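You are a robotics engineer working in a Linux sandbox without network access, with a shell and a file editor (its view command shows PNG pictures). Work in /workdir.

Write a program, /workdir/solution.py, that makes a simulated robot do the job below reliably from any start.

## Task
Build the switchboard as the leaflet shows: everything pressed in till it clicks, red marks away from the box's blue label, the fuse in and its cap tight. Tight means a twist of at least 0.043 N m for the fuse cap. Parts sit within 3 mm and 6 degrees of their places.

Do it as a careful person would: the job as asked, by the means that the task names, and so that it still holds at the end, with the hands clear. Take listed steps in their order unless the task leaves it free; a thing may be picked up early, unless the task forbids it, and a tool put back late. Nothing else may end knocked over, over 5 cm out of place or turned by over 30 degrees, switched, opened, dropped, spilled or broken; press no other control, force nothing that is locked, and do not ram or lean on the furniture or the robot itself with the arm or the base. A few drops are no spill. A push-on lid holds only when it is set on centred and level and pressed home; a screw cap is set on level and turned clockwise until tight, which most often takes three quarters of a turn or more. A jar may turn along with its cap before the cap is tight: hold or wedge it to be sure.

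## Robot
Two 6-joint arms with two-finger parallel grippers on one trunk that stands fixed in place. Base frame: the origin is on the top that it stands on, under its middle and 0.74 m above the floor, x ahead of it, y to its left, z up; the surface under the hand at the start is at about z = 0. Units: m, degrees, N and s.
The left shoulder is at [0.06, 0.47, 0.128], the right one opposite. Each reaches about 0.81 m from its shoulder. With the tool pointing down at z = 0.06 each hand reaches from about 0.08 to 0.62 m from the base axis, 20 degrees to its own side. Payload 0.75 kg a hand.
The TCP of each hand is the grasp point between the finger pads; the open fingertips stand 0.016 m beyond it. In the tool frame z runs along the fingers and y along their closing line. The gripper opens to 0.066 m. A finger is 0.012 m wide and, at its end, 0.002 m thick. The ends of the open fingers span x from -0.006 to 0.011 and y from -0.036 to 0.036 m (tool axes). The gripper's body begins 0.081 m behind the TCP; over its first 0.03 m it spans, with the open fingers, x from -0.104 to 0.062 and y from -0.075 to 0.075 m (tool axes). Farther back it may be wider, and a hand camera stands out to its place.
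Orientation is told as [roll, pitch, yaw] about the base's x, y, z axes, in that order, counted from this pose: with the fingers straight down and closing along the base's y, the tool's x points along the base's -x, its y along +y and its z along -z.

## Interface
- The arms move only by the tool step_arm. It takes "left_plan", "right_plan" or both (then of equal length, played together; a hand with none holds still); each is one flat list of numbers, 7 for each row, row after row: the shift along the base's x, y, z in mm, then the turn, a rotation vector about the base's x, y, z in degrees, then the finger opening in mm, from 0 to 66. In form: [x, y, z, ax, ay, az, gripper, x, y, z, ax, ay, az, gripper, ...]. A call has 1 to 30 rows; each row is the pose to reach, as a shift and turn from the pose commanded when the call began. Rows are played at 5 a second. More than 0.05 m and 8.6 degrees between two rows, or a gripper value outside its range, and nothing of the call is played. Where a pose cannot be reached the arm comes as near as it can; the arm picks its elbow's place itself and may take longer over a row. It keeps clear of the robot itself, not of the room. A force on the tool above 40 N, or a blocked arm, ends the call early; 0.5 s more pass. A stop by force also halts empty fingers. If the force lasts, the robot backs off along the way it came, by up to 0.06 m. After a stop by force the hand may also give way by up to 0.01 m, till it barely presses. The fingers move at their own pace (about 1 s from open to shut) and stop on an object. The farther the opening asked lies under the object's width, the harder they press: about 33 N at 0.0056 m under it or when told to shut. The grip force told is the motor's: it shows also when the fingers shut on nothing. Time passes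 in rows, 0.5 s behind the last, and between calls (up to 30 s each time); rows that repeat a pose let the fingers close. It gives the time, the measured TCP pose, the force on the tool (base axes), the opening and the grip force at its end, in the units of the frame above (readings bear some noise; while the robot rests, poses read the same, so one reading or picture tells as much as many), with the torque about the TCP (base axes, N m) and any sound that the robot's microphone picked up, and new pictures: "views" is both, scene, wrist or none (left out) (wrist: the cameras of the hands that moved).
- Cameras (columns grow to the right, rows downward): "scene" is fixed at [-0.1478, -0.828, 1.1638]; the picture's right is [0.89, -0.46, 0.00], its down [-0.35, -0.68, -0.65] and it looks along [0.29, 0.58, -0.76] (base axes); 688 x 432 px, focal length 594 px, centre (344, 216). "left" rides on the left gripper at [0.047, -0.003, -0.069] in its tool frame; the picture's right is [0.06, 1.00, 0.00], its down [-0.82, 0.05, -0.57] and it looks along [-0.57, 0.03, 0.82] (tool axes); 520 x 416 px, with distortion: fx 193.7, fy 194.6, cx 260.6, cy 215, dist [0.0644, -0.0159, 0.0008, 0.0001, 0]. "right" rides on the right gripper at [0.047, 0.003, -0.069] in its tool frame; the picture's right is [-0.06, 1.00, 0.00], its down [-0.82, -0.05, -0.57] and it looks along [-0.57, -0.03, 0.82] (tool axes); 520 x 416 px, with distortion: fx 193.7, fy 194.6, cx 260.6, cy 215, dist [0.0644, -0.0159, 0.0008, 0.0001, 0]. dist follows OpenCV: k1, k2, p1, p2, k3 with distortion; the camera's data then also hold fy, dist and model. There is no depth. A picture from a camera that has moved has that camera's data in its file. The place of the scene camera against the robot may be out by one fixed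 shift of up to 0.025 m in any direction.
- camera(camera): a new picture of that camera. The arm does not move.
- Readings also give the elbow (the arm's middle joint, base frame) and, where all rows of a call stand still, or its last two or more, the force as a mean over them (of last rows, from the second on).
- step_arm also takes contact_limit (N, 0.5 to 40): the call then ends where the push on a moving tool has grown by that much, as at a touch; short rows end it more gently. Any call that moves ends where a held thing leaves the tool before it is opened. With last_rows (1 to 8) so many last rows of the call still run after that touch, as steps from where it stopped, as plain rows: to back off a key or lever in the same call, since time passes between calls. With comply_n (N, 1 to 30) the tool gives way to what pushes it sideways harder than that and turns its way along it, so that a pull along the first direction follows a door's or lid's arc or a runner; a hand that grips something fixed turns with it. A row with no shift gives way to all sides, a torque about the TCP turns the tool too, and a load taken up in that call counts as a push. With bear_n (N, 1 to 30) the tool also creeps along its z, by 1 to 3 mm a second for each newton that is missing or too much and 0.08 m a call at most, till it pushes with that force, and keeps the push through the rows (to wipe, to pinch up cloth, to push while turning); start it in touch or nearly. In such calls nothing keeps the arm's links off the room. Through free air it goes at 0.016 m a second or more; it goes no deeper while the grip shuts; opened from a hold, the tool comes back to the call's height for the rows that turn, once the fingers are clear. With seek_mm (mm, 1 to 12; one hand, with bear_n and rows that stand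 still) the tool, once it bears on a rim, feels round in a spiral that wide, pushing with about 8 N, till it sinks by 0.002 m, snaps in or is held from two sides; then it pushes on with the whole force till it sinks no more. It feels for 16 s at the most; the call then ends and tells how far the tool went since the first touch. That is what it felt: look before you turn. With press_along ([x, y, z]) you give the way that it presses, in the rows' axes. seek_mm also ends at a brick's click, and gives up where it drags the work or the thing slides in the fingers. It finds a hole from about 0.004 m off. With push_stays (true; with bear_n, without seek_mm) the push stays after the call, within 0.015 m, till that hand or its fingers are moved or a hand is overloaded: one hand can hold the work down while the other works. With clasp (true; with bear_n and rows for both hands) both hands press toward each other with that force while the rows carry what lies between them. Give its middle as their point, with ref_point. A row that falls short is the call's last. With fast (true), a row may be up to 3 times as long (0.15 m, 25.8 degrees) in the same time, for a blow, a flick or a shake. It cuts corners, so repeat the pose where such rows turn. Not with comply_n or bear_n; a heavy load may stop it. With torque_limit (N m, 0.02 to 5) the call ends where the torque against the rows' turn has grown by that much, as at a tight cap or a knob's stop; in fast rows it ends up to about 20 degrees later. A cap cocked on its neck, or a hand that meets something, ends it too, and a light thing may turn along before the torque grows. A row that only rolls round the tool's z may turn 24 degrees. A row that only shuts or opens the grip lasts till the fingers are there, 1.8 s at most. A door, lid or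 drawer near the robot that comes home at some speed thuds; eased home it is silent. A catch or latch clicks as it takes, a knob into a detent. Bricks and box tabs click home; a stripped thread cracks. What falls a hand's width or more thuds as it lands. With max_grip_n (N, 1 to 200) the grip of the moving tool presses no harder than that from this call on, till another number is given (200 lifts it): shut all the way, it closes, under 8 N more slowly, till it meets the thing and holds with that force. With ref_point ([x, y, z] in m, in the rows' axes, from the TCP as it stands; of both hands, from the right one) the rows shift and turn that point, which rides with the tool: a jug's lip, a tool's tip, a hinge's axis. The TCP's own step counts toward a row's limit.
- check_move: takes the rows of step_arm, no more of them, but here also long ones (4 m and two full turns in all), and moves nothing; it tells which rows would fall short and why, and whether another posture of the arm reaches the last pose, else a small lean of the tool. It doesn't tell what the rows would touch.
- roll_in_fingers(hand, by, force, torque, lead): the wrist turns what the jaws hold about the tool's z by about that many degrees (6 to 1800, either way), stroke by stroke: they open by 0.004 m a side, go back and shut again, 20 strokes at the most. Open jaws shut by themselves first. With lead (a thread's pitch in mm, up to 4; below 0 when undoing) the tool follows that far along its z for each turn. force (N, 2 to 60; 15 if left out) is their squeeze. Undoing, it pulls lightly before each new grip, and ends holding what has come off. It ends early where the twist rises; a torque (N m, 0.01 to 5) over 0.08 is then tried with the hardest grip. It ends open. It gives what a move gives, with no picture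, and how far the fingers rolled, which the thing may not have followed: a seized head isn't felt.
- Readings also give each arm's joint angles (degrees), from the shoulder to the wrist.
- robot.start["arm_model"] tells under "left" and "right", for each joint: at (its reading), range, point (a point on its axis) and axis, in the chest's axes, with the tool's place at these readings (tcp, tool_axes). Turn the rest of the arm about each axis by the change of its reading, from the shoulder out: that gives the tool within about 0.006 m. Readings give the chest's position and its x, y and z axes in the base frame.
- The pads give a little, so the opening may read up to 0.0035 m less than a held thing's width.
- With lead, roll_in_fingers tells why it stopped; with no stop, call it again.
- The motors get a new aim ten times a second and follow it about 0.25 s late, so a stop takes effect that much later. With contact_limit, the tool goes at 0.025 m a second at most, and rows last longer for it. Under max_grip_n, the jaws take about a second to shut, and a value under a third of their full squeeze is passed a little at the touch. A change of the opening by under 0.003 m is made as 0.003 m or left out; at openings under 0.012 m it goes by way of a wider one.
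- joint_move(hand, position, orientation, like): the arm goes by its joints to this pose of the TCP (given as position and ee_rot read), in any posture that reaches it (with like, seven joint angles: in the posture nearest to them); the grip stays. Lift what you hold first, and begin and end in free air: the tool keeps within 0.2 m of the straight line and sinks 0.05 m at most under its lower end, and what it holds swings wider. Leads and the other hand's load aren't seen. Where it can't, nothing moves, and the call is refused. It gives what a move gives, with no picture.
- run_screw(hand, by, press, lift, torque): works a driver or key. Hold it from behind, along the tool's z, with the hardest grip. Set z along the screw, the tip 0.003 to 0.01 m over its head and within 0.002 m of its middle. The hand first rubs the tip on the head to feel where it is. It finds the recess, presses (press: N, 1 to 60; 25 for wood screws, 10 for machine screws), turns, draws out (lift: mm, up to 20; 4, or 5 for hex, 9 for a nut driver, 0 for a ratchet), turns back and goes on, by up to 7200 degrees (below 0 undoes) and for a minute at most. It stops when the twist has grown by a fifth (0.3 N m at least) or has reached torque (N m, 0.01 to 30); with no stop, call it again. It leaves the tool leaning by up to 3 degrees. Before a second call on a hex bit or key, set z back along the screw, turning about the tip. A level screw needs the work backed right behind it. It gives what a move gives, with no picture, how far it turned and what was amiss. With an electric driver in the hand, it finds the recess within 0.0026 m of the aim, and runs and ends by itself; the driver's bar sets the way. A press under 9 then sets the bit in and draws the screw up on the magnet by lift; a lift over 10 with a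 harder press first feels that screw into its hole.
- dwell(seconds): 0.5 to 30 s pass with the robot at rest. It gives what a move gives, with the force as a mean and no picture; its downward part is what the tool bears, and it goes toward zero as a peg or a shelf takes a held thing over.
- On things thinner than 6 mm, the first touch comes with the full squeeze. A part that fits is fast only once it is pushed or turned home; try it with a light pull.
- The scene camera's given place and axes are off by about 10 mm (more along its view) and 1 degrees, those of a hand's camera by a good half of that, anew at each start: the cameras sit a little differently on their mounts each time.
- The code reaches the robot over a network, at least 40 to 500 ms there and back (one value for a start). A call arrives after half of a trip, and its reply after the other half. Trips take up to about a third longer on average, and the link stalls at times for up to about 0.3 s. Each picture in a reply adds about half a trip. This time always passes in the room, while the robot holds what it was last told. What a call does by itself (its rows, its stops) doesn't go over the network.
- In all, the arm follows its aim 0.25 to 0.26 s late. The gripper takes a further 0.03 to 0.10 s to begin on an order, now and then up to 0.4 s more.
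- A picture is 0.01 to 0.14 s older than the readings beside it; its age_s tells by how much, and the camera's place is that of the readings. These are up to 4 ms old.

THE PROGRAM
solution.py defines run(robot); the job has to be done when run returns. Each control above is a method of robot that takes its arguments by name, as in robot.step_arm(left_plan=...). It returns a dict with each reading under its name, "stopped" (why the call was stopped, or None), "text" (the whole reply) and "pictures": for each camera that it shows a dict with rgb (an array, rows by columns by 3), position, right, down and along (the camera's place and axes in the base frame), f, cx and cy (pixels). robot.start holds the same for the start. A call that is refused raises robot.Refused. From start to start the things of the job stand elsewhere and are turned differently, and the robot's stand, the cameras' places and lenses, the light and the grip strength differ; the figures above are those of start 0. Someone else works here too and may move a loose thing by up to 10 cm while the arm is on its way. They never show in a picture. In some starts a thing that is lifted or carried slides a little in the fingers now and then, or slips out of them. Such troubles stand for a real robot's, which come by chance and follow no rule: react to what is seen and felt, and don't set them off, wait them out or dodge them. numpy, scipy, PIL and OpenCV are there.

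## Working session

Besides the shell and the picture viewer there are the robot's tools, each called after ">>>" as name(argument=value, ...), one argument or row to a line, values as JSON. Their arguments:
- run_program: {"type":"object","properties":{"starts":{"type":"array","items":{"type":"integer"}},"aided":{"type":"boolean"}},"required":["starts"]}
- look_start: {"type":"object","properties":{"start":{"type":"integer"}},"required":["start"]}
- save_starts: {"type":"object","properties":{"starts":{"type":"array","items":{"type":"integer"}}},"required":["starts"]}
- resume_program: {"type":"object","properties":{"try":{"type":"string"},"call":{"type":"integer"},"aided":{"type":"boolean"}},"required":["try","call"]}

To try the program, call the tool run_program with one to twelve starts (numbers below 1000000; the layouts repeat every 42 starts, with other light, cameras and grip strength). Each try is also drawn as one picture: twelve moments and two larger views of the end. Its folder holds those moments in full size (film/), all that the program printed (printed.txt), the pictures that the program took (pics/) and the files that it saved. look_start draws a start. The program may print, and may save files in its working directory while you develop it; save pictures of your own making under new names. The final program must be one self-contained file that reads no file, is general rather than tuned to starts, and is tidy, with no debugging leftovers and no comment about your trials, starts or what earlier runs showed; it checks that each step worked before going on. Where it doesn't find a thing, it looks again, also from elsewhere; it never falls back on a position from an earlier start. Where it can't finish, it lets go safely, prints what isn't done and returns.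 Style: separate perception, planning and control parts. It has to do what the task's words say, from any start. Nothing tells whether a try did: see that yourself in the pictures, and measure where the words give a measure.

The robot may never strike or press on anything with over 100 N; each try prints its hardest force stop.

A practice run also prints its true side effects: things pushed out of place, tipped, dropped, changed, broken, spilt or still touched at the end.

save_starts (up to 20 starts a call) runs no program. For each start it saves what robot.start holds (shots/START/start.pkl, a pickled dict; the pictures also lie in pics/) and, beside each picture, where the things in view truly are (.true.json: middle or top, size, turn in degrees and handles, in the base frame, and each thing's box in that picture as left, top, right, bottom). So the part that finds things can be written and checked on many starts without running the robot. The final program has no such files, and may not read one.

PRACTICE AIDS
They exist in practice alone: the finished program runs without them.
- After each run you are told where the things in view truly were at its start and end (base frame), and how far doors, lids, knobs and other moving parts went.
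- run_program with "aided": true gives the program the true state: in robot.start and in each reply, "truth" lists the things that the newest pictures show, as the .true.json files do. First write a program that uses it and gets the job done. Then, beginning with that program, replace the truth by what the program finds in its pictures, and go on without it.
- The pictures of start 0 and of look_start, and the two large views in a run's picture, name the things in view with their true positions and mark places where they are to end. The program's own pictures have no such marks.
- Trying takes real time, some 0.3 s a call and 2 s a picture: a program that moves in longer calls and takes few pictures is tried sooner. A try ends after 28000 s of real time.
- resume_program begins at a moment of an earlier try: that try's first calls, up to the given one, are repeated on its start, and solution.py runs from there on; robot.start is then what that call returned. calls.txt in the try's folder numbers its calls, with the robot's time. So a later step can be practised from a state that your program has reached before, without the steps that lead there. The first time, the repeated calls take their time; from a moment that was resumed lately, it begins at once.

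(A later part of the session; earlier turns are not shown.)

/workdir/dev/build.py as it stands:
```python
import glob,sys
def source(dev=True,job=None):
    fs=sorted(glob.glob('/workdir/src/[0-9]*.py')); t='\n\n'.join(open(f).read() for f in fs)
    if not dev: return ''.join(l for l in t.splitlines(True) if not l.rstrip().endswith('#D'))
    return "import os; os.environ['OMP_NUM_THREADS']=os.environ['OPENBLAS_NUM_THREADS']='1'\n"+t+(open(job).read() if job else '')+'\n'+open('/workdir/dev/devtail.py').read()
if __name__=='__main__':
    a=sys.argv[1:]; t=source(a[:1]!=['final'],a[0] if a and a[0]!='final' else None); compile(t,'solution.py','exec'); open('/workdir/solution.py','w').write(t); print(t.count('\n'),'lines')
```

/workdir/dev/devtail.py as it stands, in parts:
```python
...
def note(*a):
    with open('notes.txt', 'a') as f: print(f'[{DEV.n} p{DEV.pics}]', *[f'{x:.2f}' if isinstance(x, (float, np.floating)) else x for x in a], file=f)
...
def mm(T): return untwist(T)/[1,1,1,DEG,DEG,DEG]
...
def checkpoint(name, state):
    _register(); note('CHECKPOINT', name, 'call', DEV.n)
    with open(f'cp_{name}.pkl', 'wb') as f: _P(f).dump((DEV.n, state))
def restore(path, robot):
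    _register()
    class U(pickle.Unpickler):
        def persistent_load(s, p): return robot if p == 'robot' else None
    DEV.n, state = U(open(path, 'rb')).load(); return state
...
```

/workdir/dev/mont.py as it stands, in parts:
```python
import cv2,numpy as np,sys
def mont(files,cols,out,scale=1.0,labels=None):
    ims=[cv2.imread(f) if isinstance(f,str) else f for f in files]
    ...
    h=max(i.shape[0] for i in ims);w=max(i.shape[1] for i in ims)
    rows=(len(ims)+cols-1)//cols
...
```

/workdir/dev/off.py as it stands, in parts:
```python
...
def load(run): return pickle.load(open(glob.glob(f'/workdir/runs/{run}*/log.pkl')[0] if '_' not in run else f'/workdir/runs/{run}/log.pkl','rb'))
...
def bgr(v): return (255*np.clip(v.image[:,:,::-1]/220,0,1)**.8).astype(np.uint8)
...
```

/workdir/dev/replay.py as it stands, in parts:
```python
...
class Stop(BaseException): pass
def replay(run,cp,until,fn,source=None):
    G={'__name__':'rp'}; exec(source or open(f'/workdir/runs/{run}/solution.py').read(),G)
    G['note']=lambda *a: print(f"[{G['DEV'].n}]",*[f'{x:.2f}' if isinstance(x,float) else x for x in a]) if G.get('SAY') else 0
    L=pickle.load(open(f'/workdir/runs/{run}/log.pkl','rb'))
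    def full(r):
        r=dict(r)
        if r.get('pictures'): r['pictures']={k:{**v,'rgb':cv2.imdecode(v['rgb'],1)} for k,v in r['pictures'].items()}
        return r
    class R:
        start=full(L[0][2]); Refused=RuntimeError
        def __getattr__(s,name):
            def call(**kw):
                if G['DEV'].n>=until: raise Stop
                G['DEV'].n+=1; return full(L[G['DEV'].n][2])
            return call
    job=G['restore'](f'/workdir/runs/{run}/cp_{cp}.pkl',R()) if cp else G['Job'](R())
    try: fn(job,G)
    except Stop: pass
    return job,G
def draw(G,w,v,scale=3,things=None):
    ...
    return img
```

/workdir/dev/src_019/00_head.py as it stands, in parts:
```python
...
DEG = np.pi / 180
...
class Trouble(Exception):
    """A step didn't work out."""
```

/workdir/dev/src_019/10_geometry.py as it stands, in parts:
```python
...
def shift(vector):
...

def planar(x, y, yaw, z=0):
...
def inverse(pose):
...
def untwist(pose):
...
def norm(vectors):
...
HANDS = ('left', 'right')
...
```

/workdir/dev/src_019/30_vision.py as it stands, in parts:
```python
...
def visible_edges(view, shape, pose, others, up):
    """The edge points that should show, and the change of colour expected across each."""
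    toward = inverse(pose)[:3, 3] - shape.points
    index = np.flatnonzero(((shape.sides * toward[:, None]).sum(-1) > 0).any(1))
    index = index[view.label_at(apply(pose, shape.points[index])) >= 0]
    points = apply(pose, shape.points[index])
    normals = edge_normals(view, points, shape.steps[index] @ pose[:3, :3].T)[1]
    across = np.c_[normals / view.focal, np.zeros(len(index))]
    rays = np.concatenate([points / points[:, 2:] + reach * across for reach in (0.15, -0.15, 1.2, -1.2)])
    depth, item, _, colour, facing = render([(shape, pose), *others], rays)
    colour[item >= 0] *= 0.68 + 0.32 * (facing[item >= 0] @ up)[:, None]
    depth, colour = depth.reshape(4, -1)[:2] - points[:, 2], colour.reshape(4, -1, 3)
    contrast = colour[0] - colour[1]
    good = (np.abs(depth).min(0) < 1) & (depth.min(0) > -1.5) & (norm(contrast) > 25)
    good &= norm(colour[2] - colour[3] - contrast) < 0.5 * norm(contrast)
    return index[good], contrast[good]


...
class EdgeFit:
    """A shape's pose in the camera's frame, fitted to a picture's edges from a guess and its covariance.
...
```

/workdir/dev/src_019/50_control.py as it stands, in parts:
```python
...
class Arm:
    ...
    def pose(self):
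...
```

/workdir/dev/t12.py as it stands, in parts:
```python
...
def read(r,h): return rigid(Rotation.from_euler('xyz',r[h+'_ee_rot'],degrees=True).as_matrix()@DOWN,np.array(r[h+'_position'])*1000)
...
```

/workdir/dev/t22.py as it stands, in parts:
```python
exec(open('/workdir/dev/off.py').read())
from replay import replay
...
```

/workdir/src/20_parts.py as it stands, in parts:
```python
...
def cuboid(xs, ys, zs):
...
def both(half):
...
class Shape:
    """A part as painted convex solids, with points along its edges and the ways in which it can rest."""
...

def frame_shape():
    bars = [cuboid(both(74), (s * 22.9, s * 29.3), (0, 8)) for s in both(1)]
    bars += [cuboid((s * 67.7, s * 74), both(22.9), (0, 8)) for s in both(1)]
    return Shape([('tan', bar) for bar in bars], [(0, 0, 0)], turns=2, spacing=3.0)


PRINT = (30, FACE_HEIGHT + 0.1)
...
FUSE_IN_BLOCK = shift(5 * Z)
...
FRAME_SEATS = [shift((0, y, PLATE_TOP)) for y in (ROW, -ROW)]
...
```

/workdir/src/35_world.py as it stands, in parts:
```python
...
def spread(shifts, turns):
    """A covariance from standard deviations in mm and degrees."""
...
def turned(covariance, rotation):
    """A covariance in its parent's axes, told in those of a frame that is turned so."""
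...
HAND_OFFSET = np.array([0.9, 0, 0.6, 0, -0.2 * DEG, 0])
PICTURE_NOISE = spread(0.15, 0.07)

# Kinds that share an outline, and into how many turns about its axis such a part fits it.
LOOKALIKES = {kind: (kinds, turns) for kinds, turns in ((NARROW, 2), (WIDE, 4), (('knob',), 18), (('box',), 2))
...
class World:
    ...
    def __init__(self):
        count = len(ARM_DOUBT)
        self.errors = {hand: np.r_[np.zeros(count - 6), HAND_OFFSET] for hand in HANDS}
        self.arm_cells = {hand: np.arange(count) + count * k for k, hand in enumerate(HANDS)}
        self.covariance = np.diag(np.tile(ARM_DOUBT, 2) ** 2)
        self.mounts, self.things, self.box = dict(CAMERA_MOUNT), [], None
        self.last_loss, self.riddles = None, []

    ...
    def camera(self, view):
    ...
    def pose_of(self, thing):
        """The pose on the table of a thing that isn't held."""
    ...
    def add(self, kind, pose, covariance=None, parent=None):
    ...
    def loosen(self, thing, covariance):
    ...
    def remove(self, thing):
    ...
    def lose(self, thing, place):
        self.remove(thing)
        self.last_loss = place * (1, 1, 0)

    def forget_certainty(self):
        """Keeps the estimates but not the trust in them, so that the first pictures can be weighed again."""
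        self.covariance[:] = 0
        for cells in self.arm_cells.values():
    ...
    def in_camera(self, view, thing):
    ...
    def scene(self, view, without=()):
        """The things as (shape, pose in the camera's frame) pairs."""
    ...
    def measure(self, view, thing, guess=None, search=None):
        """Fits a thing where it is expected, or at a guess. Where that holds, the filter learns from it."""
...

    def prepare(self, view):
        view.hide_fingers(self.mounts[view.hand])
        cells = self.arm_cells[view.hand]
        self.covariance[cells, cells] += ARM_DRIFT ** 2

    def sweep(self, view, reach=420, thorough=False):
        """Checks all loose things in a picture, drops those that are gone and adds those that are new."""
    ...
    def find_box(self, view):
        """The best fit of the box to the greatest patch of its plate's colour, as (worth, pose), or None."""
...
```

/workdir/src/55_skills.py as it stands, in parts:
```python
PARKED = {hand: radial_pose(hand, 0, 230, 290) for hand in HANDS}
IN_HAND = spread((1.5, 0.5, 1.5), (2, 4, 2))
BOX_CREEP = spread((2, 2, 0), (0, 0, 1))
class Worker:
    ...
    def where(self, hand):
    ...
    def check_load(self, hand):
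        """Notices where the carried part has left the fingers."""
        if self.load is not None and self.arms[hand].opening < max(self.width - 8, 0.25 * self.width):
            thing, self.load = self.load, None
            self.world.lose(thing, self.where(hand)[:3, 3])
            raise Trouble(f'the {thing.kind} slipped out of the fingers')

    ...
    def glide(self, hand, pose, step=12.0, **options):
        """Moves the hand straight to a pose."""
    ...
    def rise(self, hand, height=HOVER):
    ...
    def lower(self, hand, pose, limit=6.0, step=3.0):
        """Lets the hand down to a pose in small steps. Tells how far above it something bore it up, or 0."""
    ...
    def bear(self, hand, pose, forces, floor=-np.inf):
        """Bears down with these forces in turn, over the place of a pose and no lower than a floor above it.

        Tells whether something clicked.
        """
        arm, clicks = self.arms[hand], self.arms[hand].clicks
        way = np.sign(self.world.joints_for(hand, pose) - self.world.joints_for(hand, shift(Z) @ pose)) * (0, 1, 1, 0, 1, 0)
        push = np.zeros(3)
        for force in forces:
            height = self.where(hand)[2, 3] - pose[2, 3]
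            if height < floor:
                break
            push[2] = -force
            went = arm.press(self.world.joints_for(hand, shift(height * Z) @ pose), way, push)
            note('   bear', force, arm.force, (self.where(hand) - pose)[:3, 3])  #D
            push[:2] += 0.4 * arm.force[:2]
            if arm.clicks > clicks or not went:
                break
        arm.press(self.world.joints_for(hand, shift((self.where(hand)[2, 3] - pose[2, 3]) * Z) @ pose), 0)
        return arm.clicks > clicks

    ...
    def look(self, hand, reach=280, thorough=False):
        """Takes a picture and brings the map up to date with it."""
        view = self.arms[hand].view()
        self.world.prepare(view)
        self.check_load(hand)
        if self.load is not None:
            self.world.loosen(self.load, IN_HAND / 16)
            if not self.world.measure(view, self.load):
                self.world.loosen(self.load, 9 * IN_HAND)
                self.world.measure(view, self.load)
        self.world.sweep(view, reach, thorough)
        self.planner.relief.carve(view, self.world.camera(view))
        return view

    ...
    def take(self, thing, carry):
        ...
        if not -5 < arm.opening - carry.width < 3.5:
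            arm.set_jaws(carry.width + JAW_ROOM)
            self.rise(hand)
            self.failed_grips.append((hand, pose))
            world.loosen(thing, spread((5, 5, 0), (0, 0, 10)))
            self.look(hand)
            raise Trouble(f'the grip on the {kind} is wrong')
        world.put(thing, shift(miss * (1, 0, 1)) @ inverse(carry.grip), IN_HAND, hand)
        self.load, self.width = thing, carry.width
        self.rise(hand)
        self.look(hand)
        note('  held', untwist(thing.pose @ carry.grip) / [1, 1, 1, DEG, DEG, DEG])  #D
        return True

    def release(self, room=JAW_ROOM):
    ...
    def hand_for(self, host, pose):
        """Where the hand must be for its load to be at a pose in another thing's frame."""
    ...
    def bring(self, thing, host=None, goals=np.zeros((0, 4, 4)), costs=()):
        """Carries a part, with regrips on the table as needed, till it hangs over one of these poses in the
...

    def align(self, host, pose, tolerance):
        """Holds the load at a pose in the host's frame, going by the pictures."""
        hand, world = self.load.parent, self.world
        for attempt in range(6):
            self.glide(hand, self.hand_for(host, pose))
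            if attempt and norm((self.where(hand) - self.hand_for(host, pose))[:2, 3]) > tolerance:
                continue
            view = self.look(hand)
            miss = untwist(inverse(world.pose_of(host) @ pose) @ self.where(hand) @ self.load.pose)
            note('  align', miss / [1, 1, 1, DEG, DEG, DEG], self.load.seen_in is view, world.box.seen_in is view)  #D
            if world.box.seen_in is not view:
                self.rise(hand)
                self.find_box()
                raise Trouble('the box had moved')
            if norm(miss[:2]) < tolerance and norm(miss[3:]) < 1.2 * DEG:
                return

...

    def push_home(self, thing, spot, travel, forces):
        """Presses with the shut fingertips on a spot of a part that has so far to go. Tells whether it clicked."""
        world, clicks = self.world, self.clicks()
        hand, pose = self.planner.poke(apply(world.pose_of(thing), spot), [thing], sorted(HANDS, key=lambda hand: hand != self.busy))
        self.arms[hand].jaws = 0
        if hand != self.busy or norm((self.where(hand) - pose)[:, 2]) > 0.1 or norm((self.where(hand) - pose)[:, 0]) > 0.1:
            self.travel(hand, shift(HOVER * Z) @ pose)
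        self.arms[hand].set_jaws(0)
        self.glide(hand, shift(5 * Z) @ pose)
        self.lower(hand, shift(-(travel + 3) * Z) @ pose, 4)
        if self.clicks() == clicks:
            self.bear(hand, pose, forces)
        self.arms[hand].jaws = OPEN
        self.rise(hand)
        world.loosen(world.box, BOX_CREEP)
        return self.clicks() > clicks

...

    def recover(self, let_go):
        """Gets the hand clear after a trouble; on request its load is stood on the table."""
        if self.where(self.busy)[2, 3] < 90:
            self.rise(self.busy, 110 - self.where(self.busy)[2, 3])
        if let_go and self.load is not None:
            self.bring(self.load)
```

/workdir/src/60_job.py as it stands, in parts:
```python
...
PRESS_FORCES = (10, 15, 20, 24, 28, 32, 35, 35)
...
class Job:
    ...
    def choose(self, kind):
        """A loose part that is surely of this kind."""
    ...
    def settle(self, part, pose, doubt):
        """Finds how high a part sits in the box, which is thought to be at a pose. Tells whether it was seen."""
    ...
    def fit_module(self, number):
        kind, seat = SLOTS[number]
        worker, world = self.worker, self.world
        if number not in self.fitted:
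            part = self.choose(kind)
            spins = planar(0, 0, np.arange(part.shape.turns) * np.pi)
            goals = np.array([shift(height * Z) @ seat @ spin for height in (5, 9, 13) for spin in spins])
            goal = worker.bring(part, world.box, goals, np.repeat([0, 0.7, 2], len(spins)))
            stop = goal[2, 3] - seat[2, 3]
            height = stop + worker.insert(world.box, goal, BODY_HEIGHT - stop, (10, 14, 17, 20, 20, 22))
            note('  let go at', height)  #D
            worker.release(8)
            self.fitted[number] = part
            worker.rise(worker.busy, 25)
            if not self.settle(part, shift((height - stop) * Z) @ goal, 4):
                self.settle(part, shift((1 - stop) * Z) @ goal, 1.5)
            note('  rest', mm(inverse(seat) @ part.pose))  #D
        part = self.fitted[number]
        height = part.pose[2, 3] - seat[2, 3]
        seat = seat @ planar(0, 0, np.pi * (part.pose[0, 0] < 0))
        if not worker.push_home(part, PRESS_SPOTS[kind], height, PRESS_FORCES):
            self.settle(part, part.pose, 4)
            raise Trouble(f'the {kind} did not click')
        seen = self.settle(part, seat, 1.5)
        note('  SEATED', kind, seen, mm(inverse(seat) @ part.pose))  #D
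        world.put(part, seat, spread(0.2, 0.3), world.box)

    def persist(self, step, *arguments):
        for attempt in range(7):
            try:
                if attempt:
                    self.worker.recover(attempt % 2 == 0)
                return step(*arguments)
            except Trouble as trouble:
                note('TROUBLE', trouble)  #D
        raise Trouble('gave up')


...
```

```bash
cd /workdir; python - <<'E'
def sub(f,a,b,n=1):
    t=open(f).read(); assert t.count(a)>=1,(f,a); open(f,'w').write(t.replace(a,b) if n==0 else t.replace(a,b,n))
V='src/30_vision.py'
sub(V,"""    colour[item >= 0] *= 0.68""","""    painted = norm(colour[:len(index)] - colour[len(index):2 * len(index)]) > 0
    colour[item >= 0] *= 0.68""")
sub(V,"good = (np.abs(depth)","good = painted & (np.abs(depth)")
E
cd dev; cat > t23.py <<'E'
exec(open('/workdir/dev/off.py').read())
from replay import replay
run=sys.argv[1]
def fn(job,G):
    Wk=G['Worker']; old=Wk.look; oldtake=Wk.take; st={}
    oput=G['World'].put
    def put(s,t,pose,c=None,parent=None):
        if parent in HANDS: st['g']=pose; print('\n'+t.kind[:6],end=': ')
        return oput(s,t,pose,c,parent)
    G['World'].put=put
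    def look(s,hand,*a,**k):
        v=old(s,hand,*a,**k)
        if s.load is not None:
            w=s.world; t=s.load; g=inverse(w.mounts[hand])@st['g']; o=w.scene(v,[t]); up=w.camera(v)[2,:3]; C=turned(spread((1.5,.5,1.5),(2,4,2)),st['g'])
            r=[]
            for E in (G['EdgeFit'],EdgeFit):
                f=E(v,t.shape,g,C,o,up); d=untwist(w.mounts[hand]@f.pose@inverse(st['g'])); r.append(f'{d[4]/DEG:.1f}({f.score*10:.0f})')
            print('/'.join(r),end=' ')
        return v
    Wk.look=look
    for n in range(9): job.persist(job.fit_module,n)
replay(run,'survey',int(sys.argv[2]),fn)
E
python t23.py 020_start3 560 > o1.txt 2>&1 & python t23.py 020_start23 466 > o2.txt 2>&1; wait; cut -c1-330 o1.txt o2.txt
```

```text
switch: 2.0(8)/2.0(10) 2.3(10)/2.1(10) 
switch: 0.1(7)/0.8(10) 6.5(6)/0.9(9) -6.8(6)/1.0(9) -6.8(6)/1.0(9) 
socket: 0.0(8)/0.1(9) -0.7(7)/0.3(8) -1.1(6)/-0.4(8) -0.2(7)/-0.3(8) 
switch: 0.4(10)/0.8(10) -1.1(8)/0.5(10) 
switch: -0.5(7)/0.8(10) -6.8(6)/0.8(9) 3.7(6)/3.6(9) 6.5(7)/0.3(9) -6.6(6)/0.1(9) -7.4(6)/-0.4(9) -7.5(6)/0.2(9) -7.2(6)/-0.4(9) -8.9(6)/-1.3(9) -9.0(6)/-2.1(9) -8.9(6)/-1.6(9) -9.4(6)/-2.3(9) -9.4(5)/-1.8(9) -9.4(6)/-2.4(9) -9.9(6)/-2.3(9) -9.8(6)/-2.0(9) -9.8(6)/-2.3(9) -10.4(5)/-2.1(8) -10.5(7)/-2.5(9) -11.3(6)/-3.8(9) -5.2(9
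switch: 0.1(7)/1.1(10) 6.8(7)/1.3(9) 7.0(7)/1.5(9) 
socket: -0.1(8)/-0.1(8) 0.6(7)/0.6(7) -0.2(8)/-0.2(8) -0.1(8)/-0.1(8) 
fuse h: -0.3(7)/-0.4(7) -1.1(9)/0.1(10) 
fuse h: -0.0(10)/0.1(10) -0.4(10)/-0.1(10) 
fuse h: 0.1(8)/0.6(10) -0.5(7)/0.5(9) -1.8(7)/1.2(8) -1.8(7)/1.1(8) 
pilot : -0.4(8)/-0.5(8) -0.4(10)/-0.0(10) 
pilot : 0.2(9)/0.8(10) -3.2(9)/0.8(10) -2.6(8)/3.0(9) -2.6(8)/0.9(9) 

switch: 1.3(10)/1.2(10) -0.5(8)/1.9(10) 
switch: -4.3(8)/0.1(8) -3.7(8)/-0.5(10) -4.0(9)/-0.5(10) -4.0(9)/-0.6(10) 
socket: -0.1(6)/-0.0(8) -4.4(7)/0.1(8) -0.0(7)/-0.3(8) -0.4(7)/-0.6(8) -0.0(7)/-0.4(8) -0.2(7)/-0.5(8) 
switch: 0.9(8)/1.0(10) 0.7(9)/0.8(10) 
switch: -0.5(9)/0.3(10) -5.9(5)/0.4(9) -5.8(6)/0.6(9) -7.1(5)/0.3(9) -2.7(7)/3.0(9) 
socket: -0.2(9)/0.3(9) -0.4(9)/0.1(9) -0.5(9)/0.1(9) -0.6(9)/-0.0(9) 
fuse h: -0.4(10)/-0.4(10) -1.3(9)/-1.0(10) 
fuse h: 3.1(10)/2.9(9) 1.5(9)/1.4(9) 1.4(10)/1.4(10) 
pilot : 1.7(7)/1.5(8) 1.9(8)/2.1(10) 
pilot : -5.7(8)/2.7(9) 1.5(6)/1.5(8) 2.8(7)/2.8(9) 2.5(8)/2.5(9) 
switch: 1.6(10)/1.3(10) 1.6(10)/1.6(10) 
switch: -0.7(8)/-0.0(10) -4.1(4)/0.0(8) 1.9(7)/2.0(9) -0.7(7)/3.0(9) 
```

```bash
cd /workdir; cat > dev/ed.py <<'E'
def sub(f,a,b,n=1):
    f='/workdir/src/'+{'G':'10_geometry','P':'20_parts','V':'30_vision','W':'35_world','L':'40_planning','C':'50_control','S':'55_skills','J':'60_job'}[f]+'.py'
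    t=open(f).read(); assert t.count(a)>=1,(f,a); open(f,'w').write(t.replace(a,b) if n==0 else t.replace(a,b,n))
def between(f,a,b,new):
    f='/workdir/src/'+{'G':'10_geometry','P':'20_parts','V':'30_vision','W':'35_world','L':'40_planning','C':'50_control','S':'55_skills','J':'60_job'}[f]+'.py'
    t=open(f).read(); i=t.index(a); j=t.index(b,i) if b else len(t); open(f,'w').write(t[:i]+new+t[j:])
E
PYTHONPATH=dev python - <<'E'
from ed import *
sub('W',"""    def prepare(self, view):""","""    def track(self, view, thing):
        \"\"\"Measures a held part. It is taken to have slid only where that fits the picture clearly better.\"\"\"
        self.loosen(thing, spread(0.1, 0.1))
        guess, others, up = self.in_camera(view, thing), self.scene(view, [thing]), self.camera(view)[2, :3]
        known, slide = self.covariance[np.ix_(thing.cells, thing.cells)], turned(SLIDE, thing.pose)
        still, *slid = (EdgeFit(view, thing.shape, guess, known + scale * slide, others, up) for scale in (0, 0.1, 1))
        best = max(slid, key=lambda fit: fit.score)
        if best.score < still.score + 0.15:
            return self.measure(view, thing)
        note('   SLID', thing.kind, still.score, best.score, mm(self.mounts[view.hand] @ best.pose @ inverse(thing.pose)))  #D
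        self.loosen(thing, SLIDE)
        return self.measure(view, thing, best.pose, slide / 25)

    def prepare(self, view):""")
sub('W',"PICTURE_NOISE = spread(0.15, 0.07)\n","PICTURE_NOISE = spread(0.15, 0.07)\nSLIDE = spread((4, 0.7, 4), (2, 10, 2))\n")
between('S',"            self.world.loosen(self.load, IN_HAND / 16)","        self.world.sweep(view","            self.world.track(view, self.load)\n")
sub('S',"IN_HAND = spread((1.5, 0.5, 1.5), (2, 4, 2))","IN_HAND = spread((0.9, 0.4, 0.9), (0.7, 1.2, 0.7))\nHOPS = [(0, 0), (0, 1.2), (0, -1.2), (1.6, 0), (-1.6, 0), (0, 0)]")
between('S',"    def align(self","    def push_home",'''    def misfit(self, host, pose):
        """How the load is off a pose in the host's frame."""
        return untwist(inverse(self.world.pose_of(host) @ pose) @ self.where(self.load.parent) @ self.load.pose)

    def align(self, host, pose):
        """Holds the load at a pose in the host's frame, going by the pictures."""
        hand, world = self.load.parent, self.world
        for _ in range(4):
            self.glide(hand, self.hand_for(host, pose))
            before = self.misfit(host, pose)
            view = self.look(hand)
            miss = self.misfit(host, pose)
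            note('  align', miss / [1, 1, 1, DEG, DEG, DEG], (miss - before) / [1, 1, 1, DEG, DEG, DEG], self.load.seen_in is view, world.box.seen_in is view)  #D
            if world.box.seen_in is not view:
                self.rise(hand)
                self.find_box()
                raise Trouble('the box had moved')
            if norm(miss[:2]) < 2.5 and norm(miss[3:]) < 1.5 * DEG:
                return

    def hover(self, hand, pose, tolerance):
        """Brings the hand over a pose as exactly as its joints allow."""
        for _ in range(4):
            miss = untwist(inverse(self.where(hand)) @ pose)
            if norm((self.where(hand) - pose)[:2, 3]) < tolerance and norm(miss[:3]) < 3 and norm(miss[3:]) < 0.6 * DEG:
                return
            self.glide(hand, pose)

    def insert(self, host, goal, entry, forces):
        """Lets the load down into its place, whose mouth it meets so far above the goal, and tells how far above
        the goal it has come to rest. Where it is borne up at the mouth, it tries close by."""
        hand = self.load.parent
        for hop in HOPS:
            if hop == HOPS[0]:
                self.align(host, shift((entry + 5) * Z) @ goal)
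            pose = self.hand_for(host, shift((*hop, 0)) @ goal)
            self.hover(hand, shift((entry + 4) * Z) @ pose, 0.6)
            if self.lower(hand, pose) > 1:
                self.bear(hand, pose, (10, 12), 1)
            note('  insert', hop, self.misfit(host, goal) / [1, 1, 1, DEG, DEG, DEG])  #D
            self.world.loosen(self.world.box, BOX_CREEP / 4)
            if self.misfit(host, goal)[2] < entry - 3.5:
                self.bear(hand, self.hand_for(host, shift(self.misfit(host, goal)[:3] * (1, 1, 0)) @ goal), forces, 1)
                self.world.loosen(self.world.box, BOX_CREEP)
                self.look(hand)
                miss = self.misfit(host, goal)
                note('  inserted', miss / [1, 1, 1, DEG, DEG, DEG])  #D
                if miss[2] < entry - 5.5 and norm(miss[:2]) < 2.5 and norm(miss[3:]) < 6 * DEG:
                    return miss[2]
            self.rise(hand, entry + 5 - self.misfit(host, goal)[2])
        raise Trouble(f'the {self.load.kind} did not go into its place')

''')
sub('S',"""        push = np.zeros(3)
        for force in forces:
""","""        push = np.zeros(3)
        if self.where(hand)[2, 3] - pose[2, 3] < floor:
            return False
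        for force in forces:
""")
sub('J',"(10, 14, 17, 20, 20, 22)","(14, 17, 20, 20)")
sub('J',"self.worker.recover(attempt % 2 == 0)","self.worker.recover()")
sub('S',"""    def recover(self, let_go):
        \"\"\"Gets the hand clear after a trouble; on request its load is stood on the table.\"\"\"""","""    def recover(self):
        \"\"\"Gets the hand clear after a trouble, and stands its load on the table.\"\"\"""")
sub('S',"if let_go and self.load is not None","if self.load is not None")
E
cat > dev/x_frame.py <<'E'

def run(robot):
    job = restore('/workdir/runs/020_start5/cp_m8.pkl', robot)
    worker, world = job.worker, job.world
    seat = FRAME_SEATS[0]
    part = job.choose('frame')
    goal = worker.bring(part, world.box, np.array([seat, seat @ planar(0,0,np.pi)]), [0, 0])
    hand = part.parent
    worker.align(world.box, shift(14*Z) @ goal)
    checkpoint('held', job)
    for off in [(0,0),(0,0.8),(0,-0.8),(0,1.6),(0,-1.6),(1,0),(-1,0),(2,0),(-2,0),(0,0)]:
        off = np.r_[off, 0]
        worker.hover(hand, worker.hand_for(world.box, shift(12.5*Z + off) @ goal), 0.4)
        worker.lower(hand, worker.hand_for(world.box, shift(3*Z + off) @ goal), 4.5, 2)
        note('PROBE', off, mm(inverse(world.box.pose @ seat) @ worker.where(hand) @ part.pose), world.box.pose[:3,:3].T @ worker.arms[hand].force)
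        worker.glide(hand, worker.hand_for(world.box, shift(14*Z + off) @ goal))
        world.loosen(world.box, BOX_CREEP/4); b = world.box.pose; worker.look(hand); note('PROBE box', mm(inverse(b) @ world.box.pose))
E
python dev/build.py dev/x_frame.py
```

```text
2076 lines
```

>>> resume_program(
  try="020_start5",
  call=573,
)

```text
start 5: the program ran to its end; ended at 1363 s after 107 calls; force stops 0; side effects: wb bezel1 is still touched; picture: runs/022_start5/film.png
truly, at the start (base frame, m): switchboard box middle [0.353, 0.07, 0.02], turned 175.0 degrees; cartridge fuse middle [0.347, -0.294, 0.021], turned -79.0 degrees; switch module middle [0.291, 0.268, 0.011], turned 0.0 degrees; socket module middle [0.056, -0.309, 0.016], turned 53.0 degrees; switch module middle [0.065, 0.314, 0.011], turned 156.0 degrees; socket module middle [0.159, -0.228, 0.016], turned -155.0 degrees; fuse holder module middle [0.311, 0.393, 0.011], turned -130.0 degrees; pilot light module middle [0.117, 0.041, 0.01], turned 153.0 degrees; switch module middle [0.175, 0.126, 0.011], turned -63.0 degrees; bell push module middle [0.374, 0.405, 0.01], turned 5.0 degrees; fan regulator module middle [0.253, -0.184, 0.021], turned -44.0 degrees; regulator knob middle [0.215, -0.009, 0.008], turned -176.0 degrees; fuse cap middle [0.232, -0.057, 0.009], turned 136.0 degrees; cover frame middle [0.435, 0.261, 0.004], turned 66.0 degrees; cover frame middle [0.408, -0.158, 0.004], turned -143.0 degrees; switchboard leaflet middle [0.619, 0.055, 0.133], turned -90.0 degrees
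truly, at the end (base frame, m): switchboard box middle [0.354, 0.068, 0.02], turned 175.0 degrees; cartridge fuse middle [0.347, -0.294, 0.021], turned -79.0 degrees; switch module middle [0.407, 0.025, 0.036], turned 175.0 degrees; socket module middle [0.306, 0.033, 0.034], turned 175.0 degrees; switch module middle [0.368, 0.107, 0.036], turned 175.0 degrees; socket module middle [0.373, 0.028, 0.034], turned 175.0 degrees; fuse holder module middle [0.413, 0.103, 0.036], turned -5.0 degrees; pilot light module middle [0.391, 0.105, 0.035], turned -5.0 degrees; switch module middle [0.339, 0.031, 0.036], turned 175.0 degrees; bell push module middle [0.346, 0.109, 0.035], turned 175.0 degrees; fan regulator module middle [0.312, 0.111, 0.039], turned 175.0 degrees; regulator knob middle [0.215, -0.009, 0.008], turned -176.0 degrees; fuse cap middle [0.232, -0.057, 0.009], turned 136.0 degrees; cover frame middle [0.435, 0.261, 0.004], turned 66.0 degrees; cover frame middle [0.351, 0.03, 0.057], turned -5.0 degrees; switchboard leaflet middle [0.619, 0.055, 0.133], turned -90.0 degrees
```

```bash
cd /workdir; grep -v borne runs/022*/notes.txt | cut -c1-170
```

```text
[573 p0]   plan frame 8.31 [('r', 0, 7, 0.0), ('r', 1, 7, 1.3)] 2 2
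[576 p1]   take frame 16 True [-0.07  0.09  0.06  0.02 -0.03  0.02]
[578 p2]   take frame 0 True [-0.08  0.09  0.06  0.03 -0.05  0.04]
[580 p2]   grip [-0.3   0.03 -0.88] opening 57.40 58.60
[582 p3]   held [-0.12 -0.13 -0.79 -0.42 -0.13 -0.08]
[582 p3]   plan frame 1.41 [('r', 1, 7, 1.4)] 1 1
[586 p5]    measure frame False score 0.40 len 1011 in 0.67 shown 0.75 d [ 0.03 -0.02 -0.03 -0.02 -0.02  0.01]
[586 p5]   align [ 0.16 -0.23  1.09 -0.12 -0.09  0.09] [-0.07 -0.18  0.25  0.01 -0.02  0.06] False True
[586 p5] CHECKPOINT held call 586
[593 p5] PROBE [0 0 0] [-0.48 -0.78  1.91 -0.23  0.1   0.11] [-0.13 -1.92  4.3 ]
[595 p6] PROBE box [-0.39 -0.01 -0.    0.   -0.    0.12]
[604 p6] PROBE [0.  0.8 0. ] [-0.15 -0.4   2.04 -0.4  -0.07  0.25] [-0.27 -2.73  0.9 ]
[606 p7] PROBE box [-0.21 -0.    0.   -0.   -0.   -0.05]
[613 p7] PROBE [ 0.  -0.8  0. ] [-0.2  -0.16  5.48  0.14  0.08  0.12] [ 0.08 -0.9   1.7 ]
[615 p8] PROBE box [ 0.26 -0.32  0.    0.   -0.    0.04]
[623 p8] PROBE [0.  1.6 0. ] [ 1.15  1.22  1.8  -0.07  0.12  0.02] [0.79 0.17 0.8 ]
[625 p9] PROBE box [ 0.47  1.17 -0.    0.   -0.   -0.11]
[633 p9] PROBE [ 0.  -1.6  0. ] [-0.97 -2.33  9.42 -0.15  0.24  0.16] [-0.24 -1.82  5.6 ]
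[635 p10] PROBE box [ 0.02  0.37 -0.   -0.   -0.   -0.05]
[642 p10] PROBE [1 0 0] [ 1.09 -0.39  4.99  0.16 -0.08  0.11] [-0.74 -0.77  1.5 ]
[644 p11]    measure frame False score 0.45 len 1244 in 0.68 shown 0.75 d [-0.03 -0.03 -0.05 -0.02 -0.07  0.05]
[644 p11] PROBE box [ 0.41  0.    0.    0.   -0.    0.04]
[649 p11] PROBE [-1  0  0] [-1.23 -0.44  8.75 -0.06  0.11 -0.1 ] [-0.77 -3.78  9.3 ]
[651 p12] PROBE box [-0.11  0.13  0.    0.   -0.    0.02]
[658 p12] PROBE [2 0 0] [ 1.53 -0.06  8.11  0.14  0.22  0.25] [-0.32  2.48  2.9 ]
[660 p13] PROBE box [ 0.09  0.08  0.    0.   -0.    0.  ]
[669 p13] PROBE [-2  0  0] [-2.17 -0.16  7.79 -0.06  0.08  0.12] [0.5  1.15 5.4 ]
[671 p14] PROBE box [-0.17 -0.01  0.    0.   -0.    0.07]
[678 p14] PROBE [0 0 0] [-0.27 -0.17  6.07  0.14  0.05  0.17] [-0.52 -0.95  3.8 ]
[680 p15]    SLID frame 0.36 0.52 [-0.1   0.03 -0.03  0.24 -1.36  0.1 ]
[680 p15] PROBE box [ 0.21  0.17  0.   -0.   -0.   -0.  ]
[680 p15] cpu 4.27
```

```bash
cd /workdir/dev; python - <<'E'
t=open('replay.py').read()
t=t.replace("def replay(run,cp,until,fn,source=None):","def replay(run,cp,until,fn,source=None,first=0):")
t=t.replace("full(L[G['DEV'].n][2])","full(L[G['DEV'].n-first][2])")
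t=t.replace("f'/workdir/runs/{run}/cp_{cp}.pkl'","f'/workdir/runs/{cp}.pkl' if '/' in cp else f'/workdir/runs/{run}/cp_{cp}.pkl'")
t+='''
def last_view(G,job):
    return G['LAST']
'''
t=t.replace("    L=pickle","""    _v=G['Arm'].view
    def view(s): G['LAST']=_v(s); return G['LAST']
    G['Arm'].view=view
    L=pickle""")
open('replay.py','w').write(t)
E
cat > t21.py <<'E'
from replay import *
def fn(job,G):
    G['restore']=lambda *a: job; G['checkpoint']=lambda *a:0; G['_run'](job.worker.robot)
job,G=replay('022_start5','020_start5/cp_m8',586,fn,first=573)
cv2.imwrite('m1.png',draw(G,job.world,G['LAST'],3)[:,100:1500])
E
python t21.py
```

```text
(no output)
```

View /workdir/dev/m1.png

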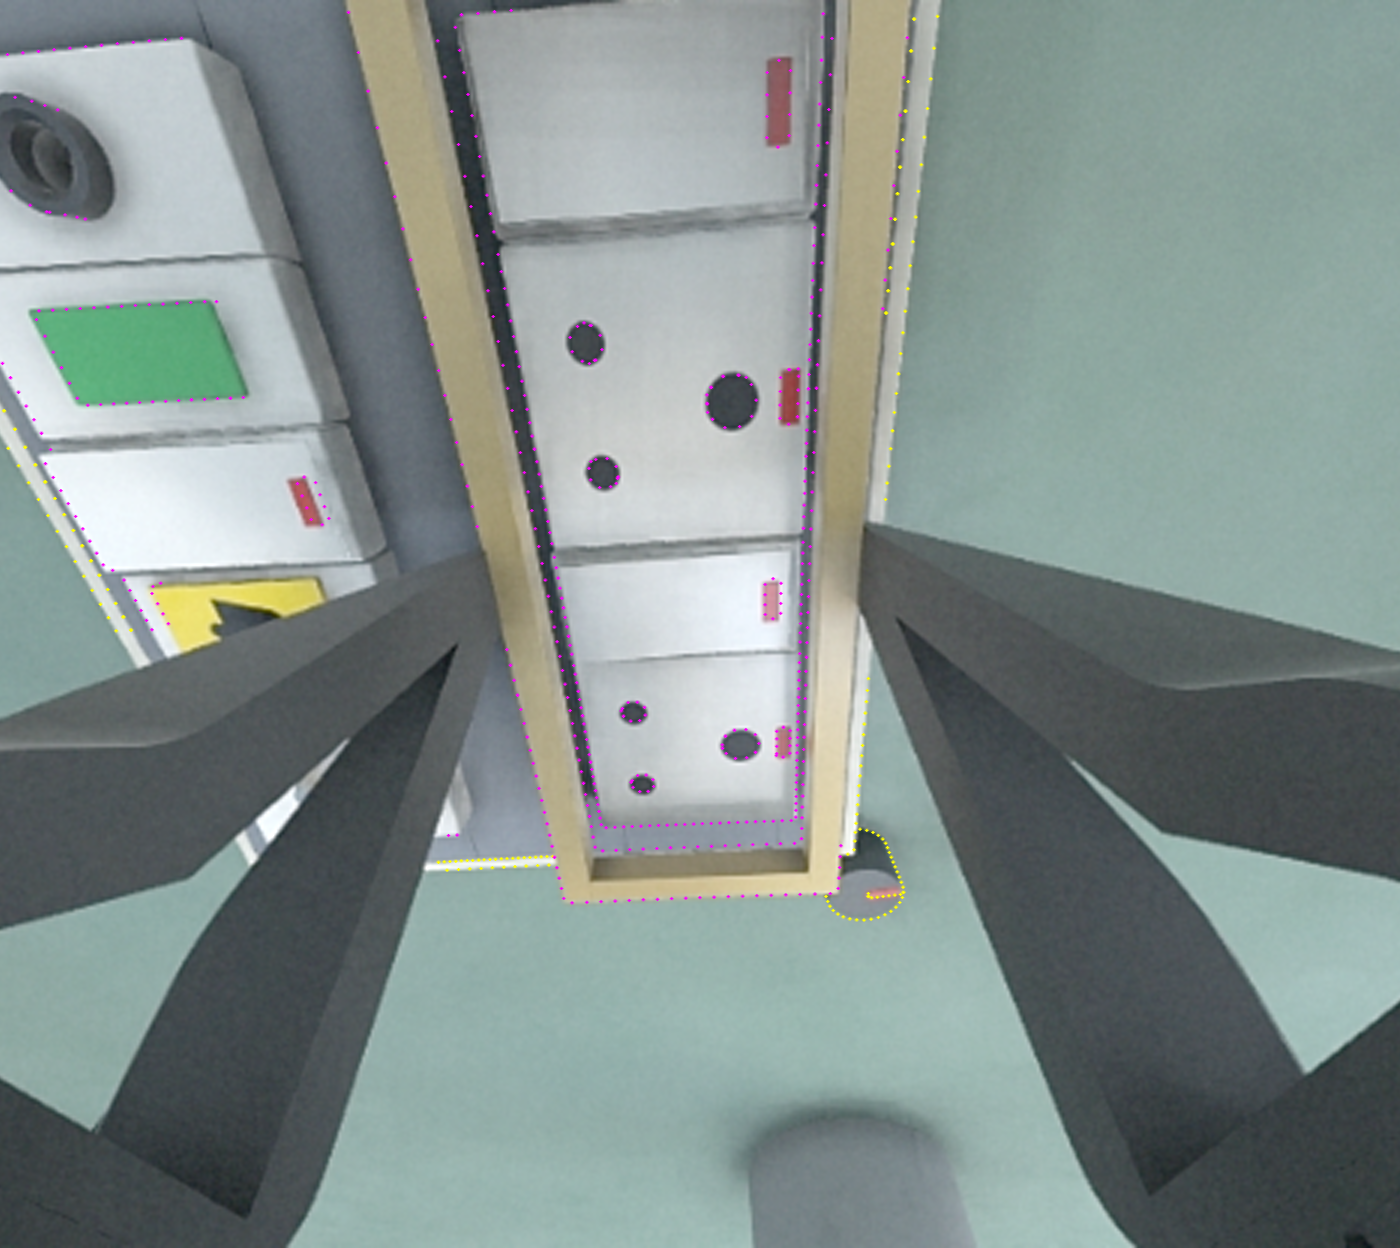

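```bash
cd /workdir/dev; cat > t24.py <<'E'
exec(open('/workdir/dev/off.py').read())
from replay import *
D=[]
def fn(job,G):
    G['restore']=lambda *a: job; G['checkpoint']=lambda *a:0
    old=G['Worker'].look
    def look(s,hand,*a,**k):
        v=old(s,hand,*a,**k); w=s.world; t=min([t for t in w.things if t.kind=='frame'],key=lambda t:norm(w.in_camera(v,t)[:3,3]))
        D.append((v,w.in_camera(v,t),w.scene(v,[t]),w.camera(v)[2,:3])); return v
    G['Worker'].look=look
    G['_run'](job.worker.robot)
job,G=replay('022_start5','020_start5/cp_m8',600,fn,first=573)
def fs(ix,iy,h,d):
    bars=[np.concatenate([cuboid(both(74),(s*iy,s*29.3),(h,8)),cuboid(both(74),(s*(iy+d),s*29.3),[0])]) for s in both(1)]
    bars+=[np.concatenate([cuboid((s*ix,s*74),both(iy+d),(h,8)),cuboid((s*(ix+d),s*74),both(iy+d),[0])]) for s in both(1)]
    return Shape([('tan',b) for b in bars],[(0,0,0)],2,3.)
for ix,iy,h,d in [(67.7,22.9,.1,0),(67.7,22.9,2,2),(67.7,22.9,3,2),(67.7,22.9,4,2),(67.7,22.9,3,1.2),(67.7,22.9,4,1.2),(67.7,22.9,6,1.2),(68,23.2,2,2),(68,23.2,3,2),(68.4,23.5,.1,0),(68.4,23.5,2,2),(68.7,23.8,.1,0)]:
    S=fs(ix,iy,h,d); print(ix,iy,h,d,[round(float(EdgeFit(v,S,g,spread(.5,.5),o,up).score),2) for v,g,o,up in D])
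cv2.imwrite('m1.png',cv2.resize(bgr(D[1][0])[:380,120:400],None,fx=3.4,fy=3.4,interpolation=cv2.INTER_CUBIC))
E
python t24.py
```

```text
67.7 22.9 0.1 0 [0.66, 0.61, 0.68, 0.6, 0.46, 0.72]
67.7 22.9 2 2 [0.69, 0.53, 0.78, 0.59, 0.49, 0.57]
67.7 22.9 3 2 [0.76, 0.61, 0.89, 0.6, 0.51, 0.54]
67.7 22.9 4 2 [0.81, 0.68, 0.81, 0.7, 0.73, 0.57]
67.7 22.9 3 1.2 [0.72, 0.58, 0.9, 0.59, 0.48, 0.55]
67.7 22.9 4 1.2 [0.8, 0.75, 0.82, 0.7, 0.73, 0.56]
67.7 22.9 6 1.2 [0.87, 0.78, 0.81, 0.82, 0.7, 0.75]
68 23.2 2 2 [0.67, 0.62, 0.92, 0.58, 0.72, 0.53]
68 23.2 3 2 [0.76, 0.68, 0.79, 0.7, 0.55, 0.57]
68.4 23.5 0.1 0 [0.65, 0.55, 0.81, 0.57, 0.48, 0.57]
68.4 23.5 2 2 [0.72, 0.67, 0.81, 0.7, 0.72, 0.61]
68.7 23.8 0.1 0 [0.65, 0.64, 0.83, 0.63, 0.53, 0.6]
```

```bash
cd /workdir/dev; sed -i 's/^for ix,iy,h,d in \[.*\]:$/for ix,iy,h,d in [(ix,ix-44.8,h,d) for ix in (67.7,68,68.3) for h in (5,6,7,7.9) for d in (1.2,2,2.8)]:/' t24.py; python t24.py | python -c "
import sys
L=[l for l in sys.stdin]; L.sort(key=lambda l:-sum(eval(l[l.index('['):]))); print(''.join(L[:8]))"
```

```text
67.7 22.900000000000006 7 2 [0.93, 0.79, 0.91, 0.98, 1.0, 1.0]
68 23.200000000000003 7 2 [0.94, 0.82, 0.92, 0.95, 0.96, 0.97]
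67.7 22.900000000000006 7 2.8 [0.95, 0.91, 0.9, 0.87, 0.91, 0.9]
68 23.200000000000003 7 2.8 [0.95, 0.91, 0.9, 0.86, 0.87, 0.9]
68.3 23.5 7 2 [0.95, 0.82, 0.91, 0.87, 0.93, 0.91]
68.3 23.5 7 2.8 [0.94, 0.91, 0.87, 0.86, 0.87, 0.9]
68 23.200000000000003 7.9 2 [0.96, 0.89, 0.84, 0.73, 0.85, 0.89]
68 23.200000000000003 7.9 2.8 [0.98, 0.95, 0.94, 0.51, 0.74, 0.91]
```

```bash
cd /workdir; PYTHONPATH=dev python - <<'E'
from ed import *
between('P',"def frame_shape","    return Shape([('tan'",'''def frame_shape():
    """The frame's opening widens toward the bottom."""
    bars = [[cuboid(both(74), (s * (22.9 + flare), s * 29.3), zs), cuboid((s * (67.7 + flare), s * 74), both(25), zs)]
            for s in both(1) for flare, zs in ((0, (7, 8)), (2.1, [0]))]
    bars = [np.concatenate(pair) for upper, lower in (bars[:2], bars[2:]) for pair in zip(upper, lower)]
''')
sub('W',"""            self.remove(thing)
            return False
        return True
""","""            self.remove(thing)
            return False
        if kind == 'block' and self.fuse_in_block:
            self.add('fuse', FUSE_IN_BLOCK, spread(0.5, 1.5), thing)
        return True
""")
sub('W',"self.last_loss, self.riddles = None, []","self.last_loss, self.riddles, self.fuse_in_block = None, [], True")
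sub('S',"""        self.load, self.width = thing, carry.width
""","""        self.load, self.width = thing, carry.width
        world.fuse_in_block &= kind != 'fuse'
""")
E
cat > dev/x_rest.py <<'E'

def run(robot):
    job = restore('/workdir/runs/020_start5/cp_m8.pkl', robot)
    worker, world = job.worker, job.world
    world.fuse_in_block = True
    world.add('fuse', FUSE_IN_BLOCK, spread(0.5, 1.5), [t for t in world.things if t.kind == 'block'][0])
    for k, seat in enumerate(FRAME_SEATS):
        part = job.choose('frame')
        goal = worker.bring(part, world.box, np.array([seat, seat @ planar(0,0,np.pi)]), [0, 0])
        hand = part.parent
        h = worker.insert(world.box, goal, 9, (12,))
        c = worker.bear(hand, worker.hand_for(world.box, goal), PRESS_FORCES)
        worker.release(7); job.fitted['f%d' % k] = part
        worker.rise(hand, 25)
        note('FRAME', h, c, job.settle(part, goal, 1.5), mm(inverse(goal) @ part.pose))
    checkpoint('frames', job)
    part = job.choose('knob'); host = job.fitted[8]
    goal = worker.bring(part, host, np.array([shift(31*Z)]), [0])
    hand = part.parent
    worker.align(host, shift(14.5*Z) @ goal)
    pose = worker.hand_for(host, goal)
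    worker.hover(hand, shift(13*Z) @ pose, 0.5)
    worker.lower(hand, pose, 6, 2)
    c = worker.bear(hand, pose, PRESS_FORCES)
    worker.release(); job.fitted['knob'] = part
    worker.rise(hand, 25)
    note('KNOB', c, job.settle(part, host.pose @ goal, 3), mm(inverse(host.pose @ goal) @ part.pose))
    checkpoint('knob', job)
    part = job.choose('fuse'); host = job.fitted[4]
    yaws = planar(0, 0, np.arange(12)*30*DEG)
    goal = worker.bring(part, host, shift(13.2*Z) @ yaws, np.zeros(12))
    hand = part.parent
    worker.align(host, shift(27*Z) @ goal)
    pose = worker.hand_for(host, goal)
    worker.hover(hand, shift(25*Z) @ pose, 0.5)
    worker.lower(hand, pose, 5, 2)
    note('FUSE', worker.misfit(host, goal))
    worker.look(hand)
    worker.release(); job.fitted['fuse'] = part
    worker.rise(hand, 25)
    note('FUSE', job.settle(part, host.pose @ goal, 4), mm(inverse(host.pose) @ part.pose))
    checkpoint('fuse', job)
    part = job.choose('fuse cap')
    goal = worker.bring(part, host, shift(35*Z) @ yaws, np.zeros(12))
    hand = part.parent
    worker.align(host, shift(16*Z) @ goal)
    checkpoint('capheld', job)
E
python dev/build.py dev/x_rest.py
```

```text
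2111 lines
```

>>> resume_program(
  try="020_start5",
  call=573,
)

```text
start 5: the program ran to its end; ended at 1383 s after 101 calls; force stops 0; side effects: none; picture: runs/023_start5/film.png
truly, at the start (base frame, m): switchboard box middle [0.353, 0.07, 0.02], turned 175.0 degrees; cartridge fuse middle [0.347, -0.294, 0.021], turned -79.0 degrees; switch module middle [0.291, 0.268, 0.011], turned 0.0 degrees; socket module middle [0.056, -0.309, 0.016], turned 53.0 degrees; switch module middle [0.065, 0.314, 0.011], turned 156.0 degrees; socket module middle [0.159, -0.228, 0.016], turned -155.0 degrees; fuse holder module middle [0.311, 0.393, 0.011], turned -130.0 degrees; pilot light module middle [0.117, 0.041, 0.01], turned 153.0 degrees; switch module middle [0.175, 0.126, 0.011], turned -63.0 degrees; bell push module middle [0.374, 0.405, 0.01], turned 5.0 degrees; fan regulator module middle [0.253, -0.184, 0.021], turned -44.0 degrees; regulator knob middle [0.215, -0.009, 0.008], turned -176.0 degrees; fuse cap middle [0.232, -0.057, 0.009], turned 136.0 degrees; cover frame middle [0.435, 0.261, 0.004], turned 66.0 degrees; cover frame middle [0.408, -0.158, 0.004], turned -143.0 degrees; switchboard leaflet middle [0.619, 0.055, 0.133], turned -90.0 degrees
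truly, at the end (base frame, m): switchboard box middle [0.354, 0.069, 0.02], turned 175.0 degrees; cartridge fuse middle [0.347, -0.294, 0.021], turned -79.0 degrees; switch module middle [0.407, 0.026, 0.036], turned 175.0 degrees; socket module middle [0.306, 0.034, 0.034], turned 175.0 degrees; switch module middle [0.369, 0.108, 0.036], turned 175.0 degrees; socket module middle [0.374, 0.029, 0.034], turned 175.0 degrees; fuse holder module middle [0.414, 0.104, 0.036], turned -5.0 degrees; pilot light module middle [0.391, 0.106, 0.035], turned -4.0 degrees; switch module middle [0.34, 0.032, 0.036], turned 175.0 degrees; bell push module middle [0.346, 0.11, 0.035], turned 175.0 degrees; fan regulator module middle [0.313, 0.112, 0.039], turned 175.0 degrees; regulator knob middle [0.313, 0.112, 0.058], turned 176.0 degrees; fuse cap middle [0.232, -0.057, 0.009], turned 136.0 degrees; cover frame middle [0.358, 0.108, 0.044], turned -5.0 degrees; cover frame middle [0.351, 0.031, 0.044], turned -4.0 degrees; fuse block middle [0.347, -0.294, 0.008], turned -79.0 degrees
Traceback (most recent call last):
  File "solution.py", line 2107, in run
    try: _run(Tap(robot))
         ~~~~^^^^^^^^^^^^
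  File "solution.py", line 2043, in run
    goal = worker.bring(part, host, shift(13.2*Z) @ yaws, np.zeros(12))
  File "solution.py", line 1776, in bring
    self.take(thing, carry)
    ~~~~~~~~~^^^^^^^^^^^^^^
  File "solution.py", line 1711, in take
    raise Trouble(f'the {kind} is not clearly seen')
solmod.Trouble: the fuse is not clearly seen
```

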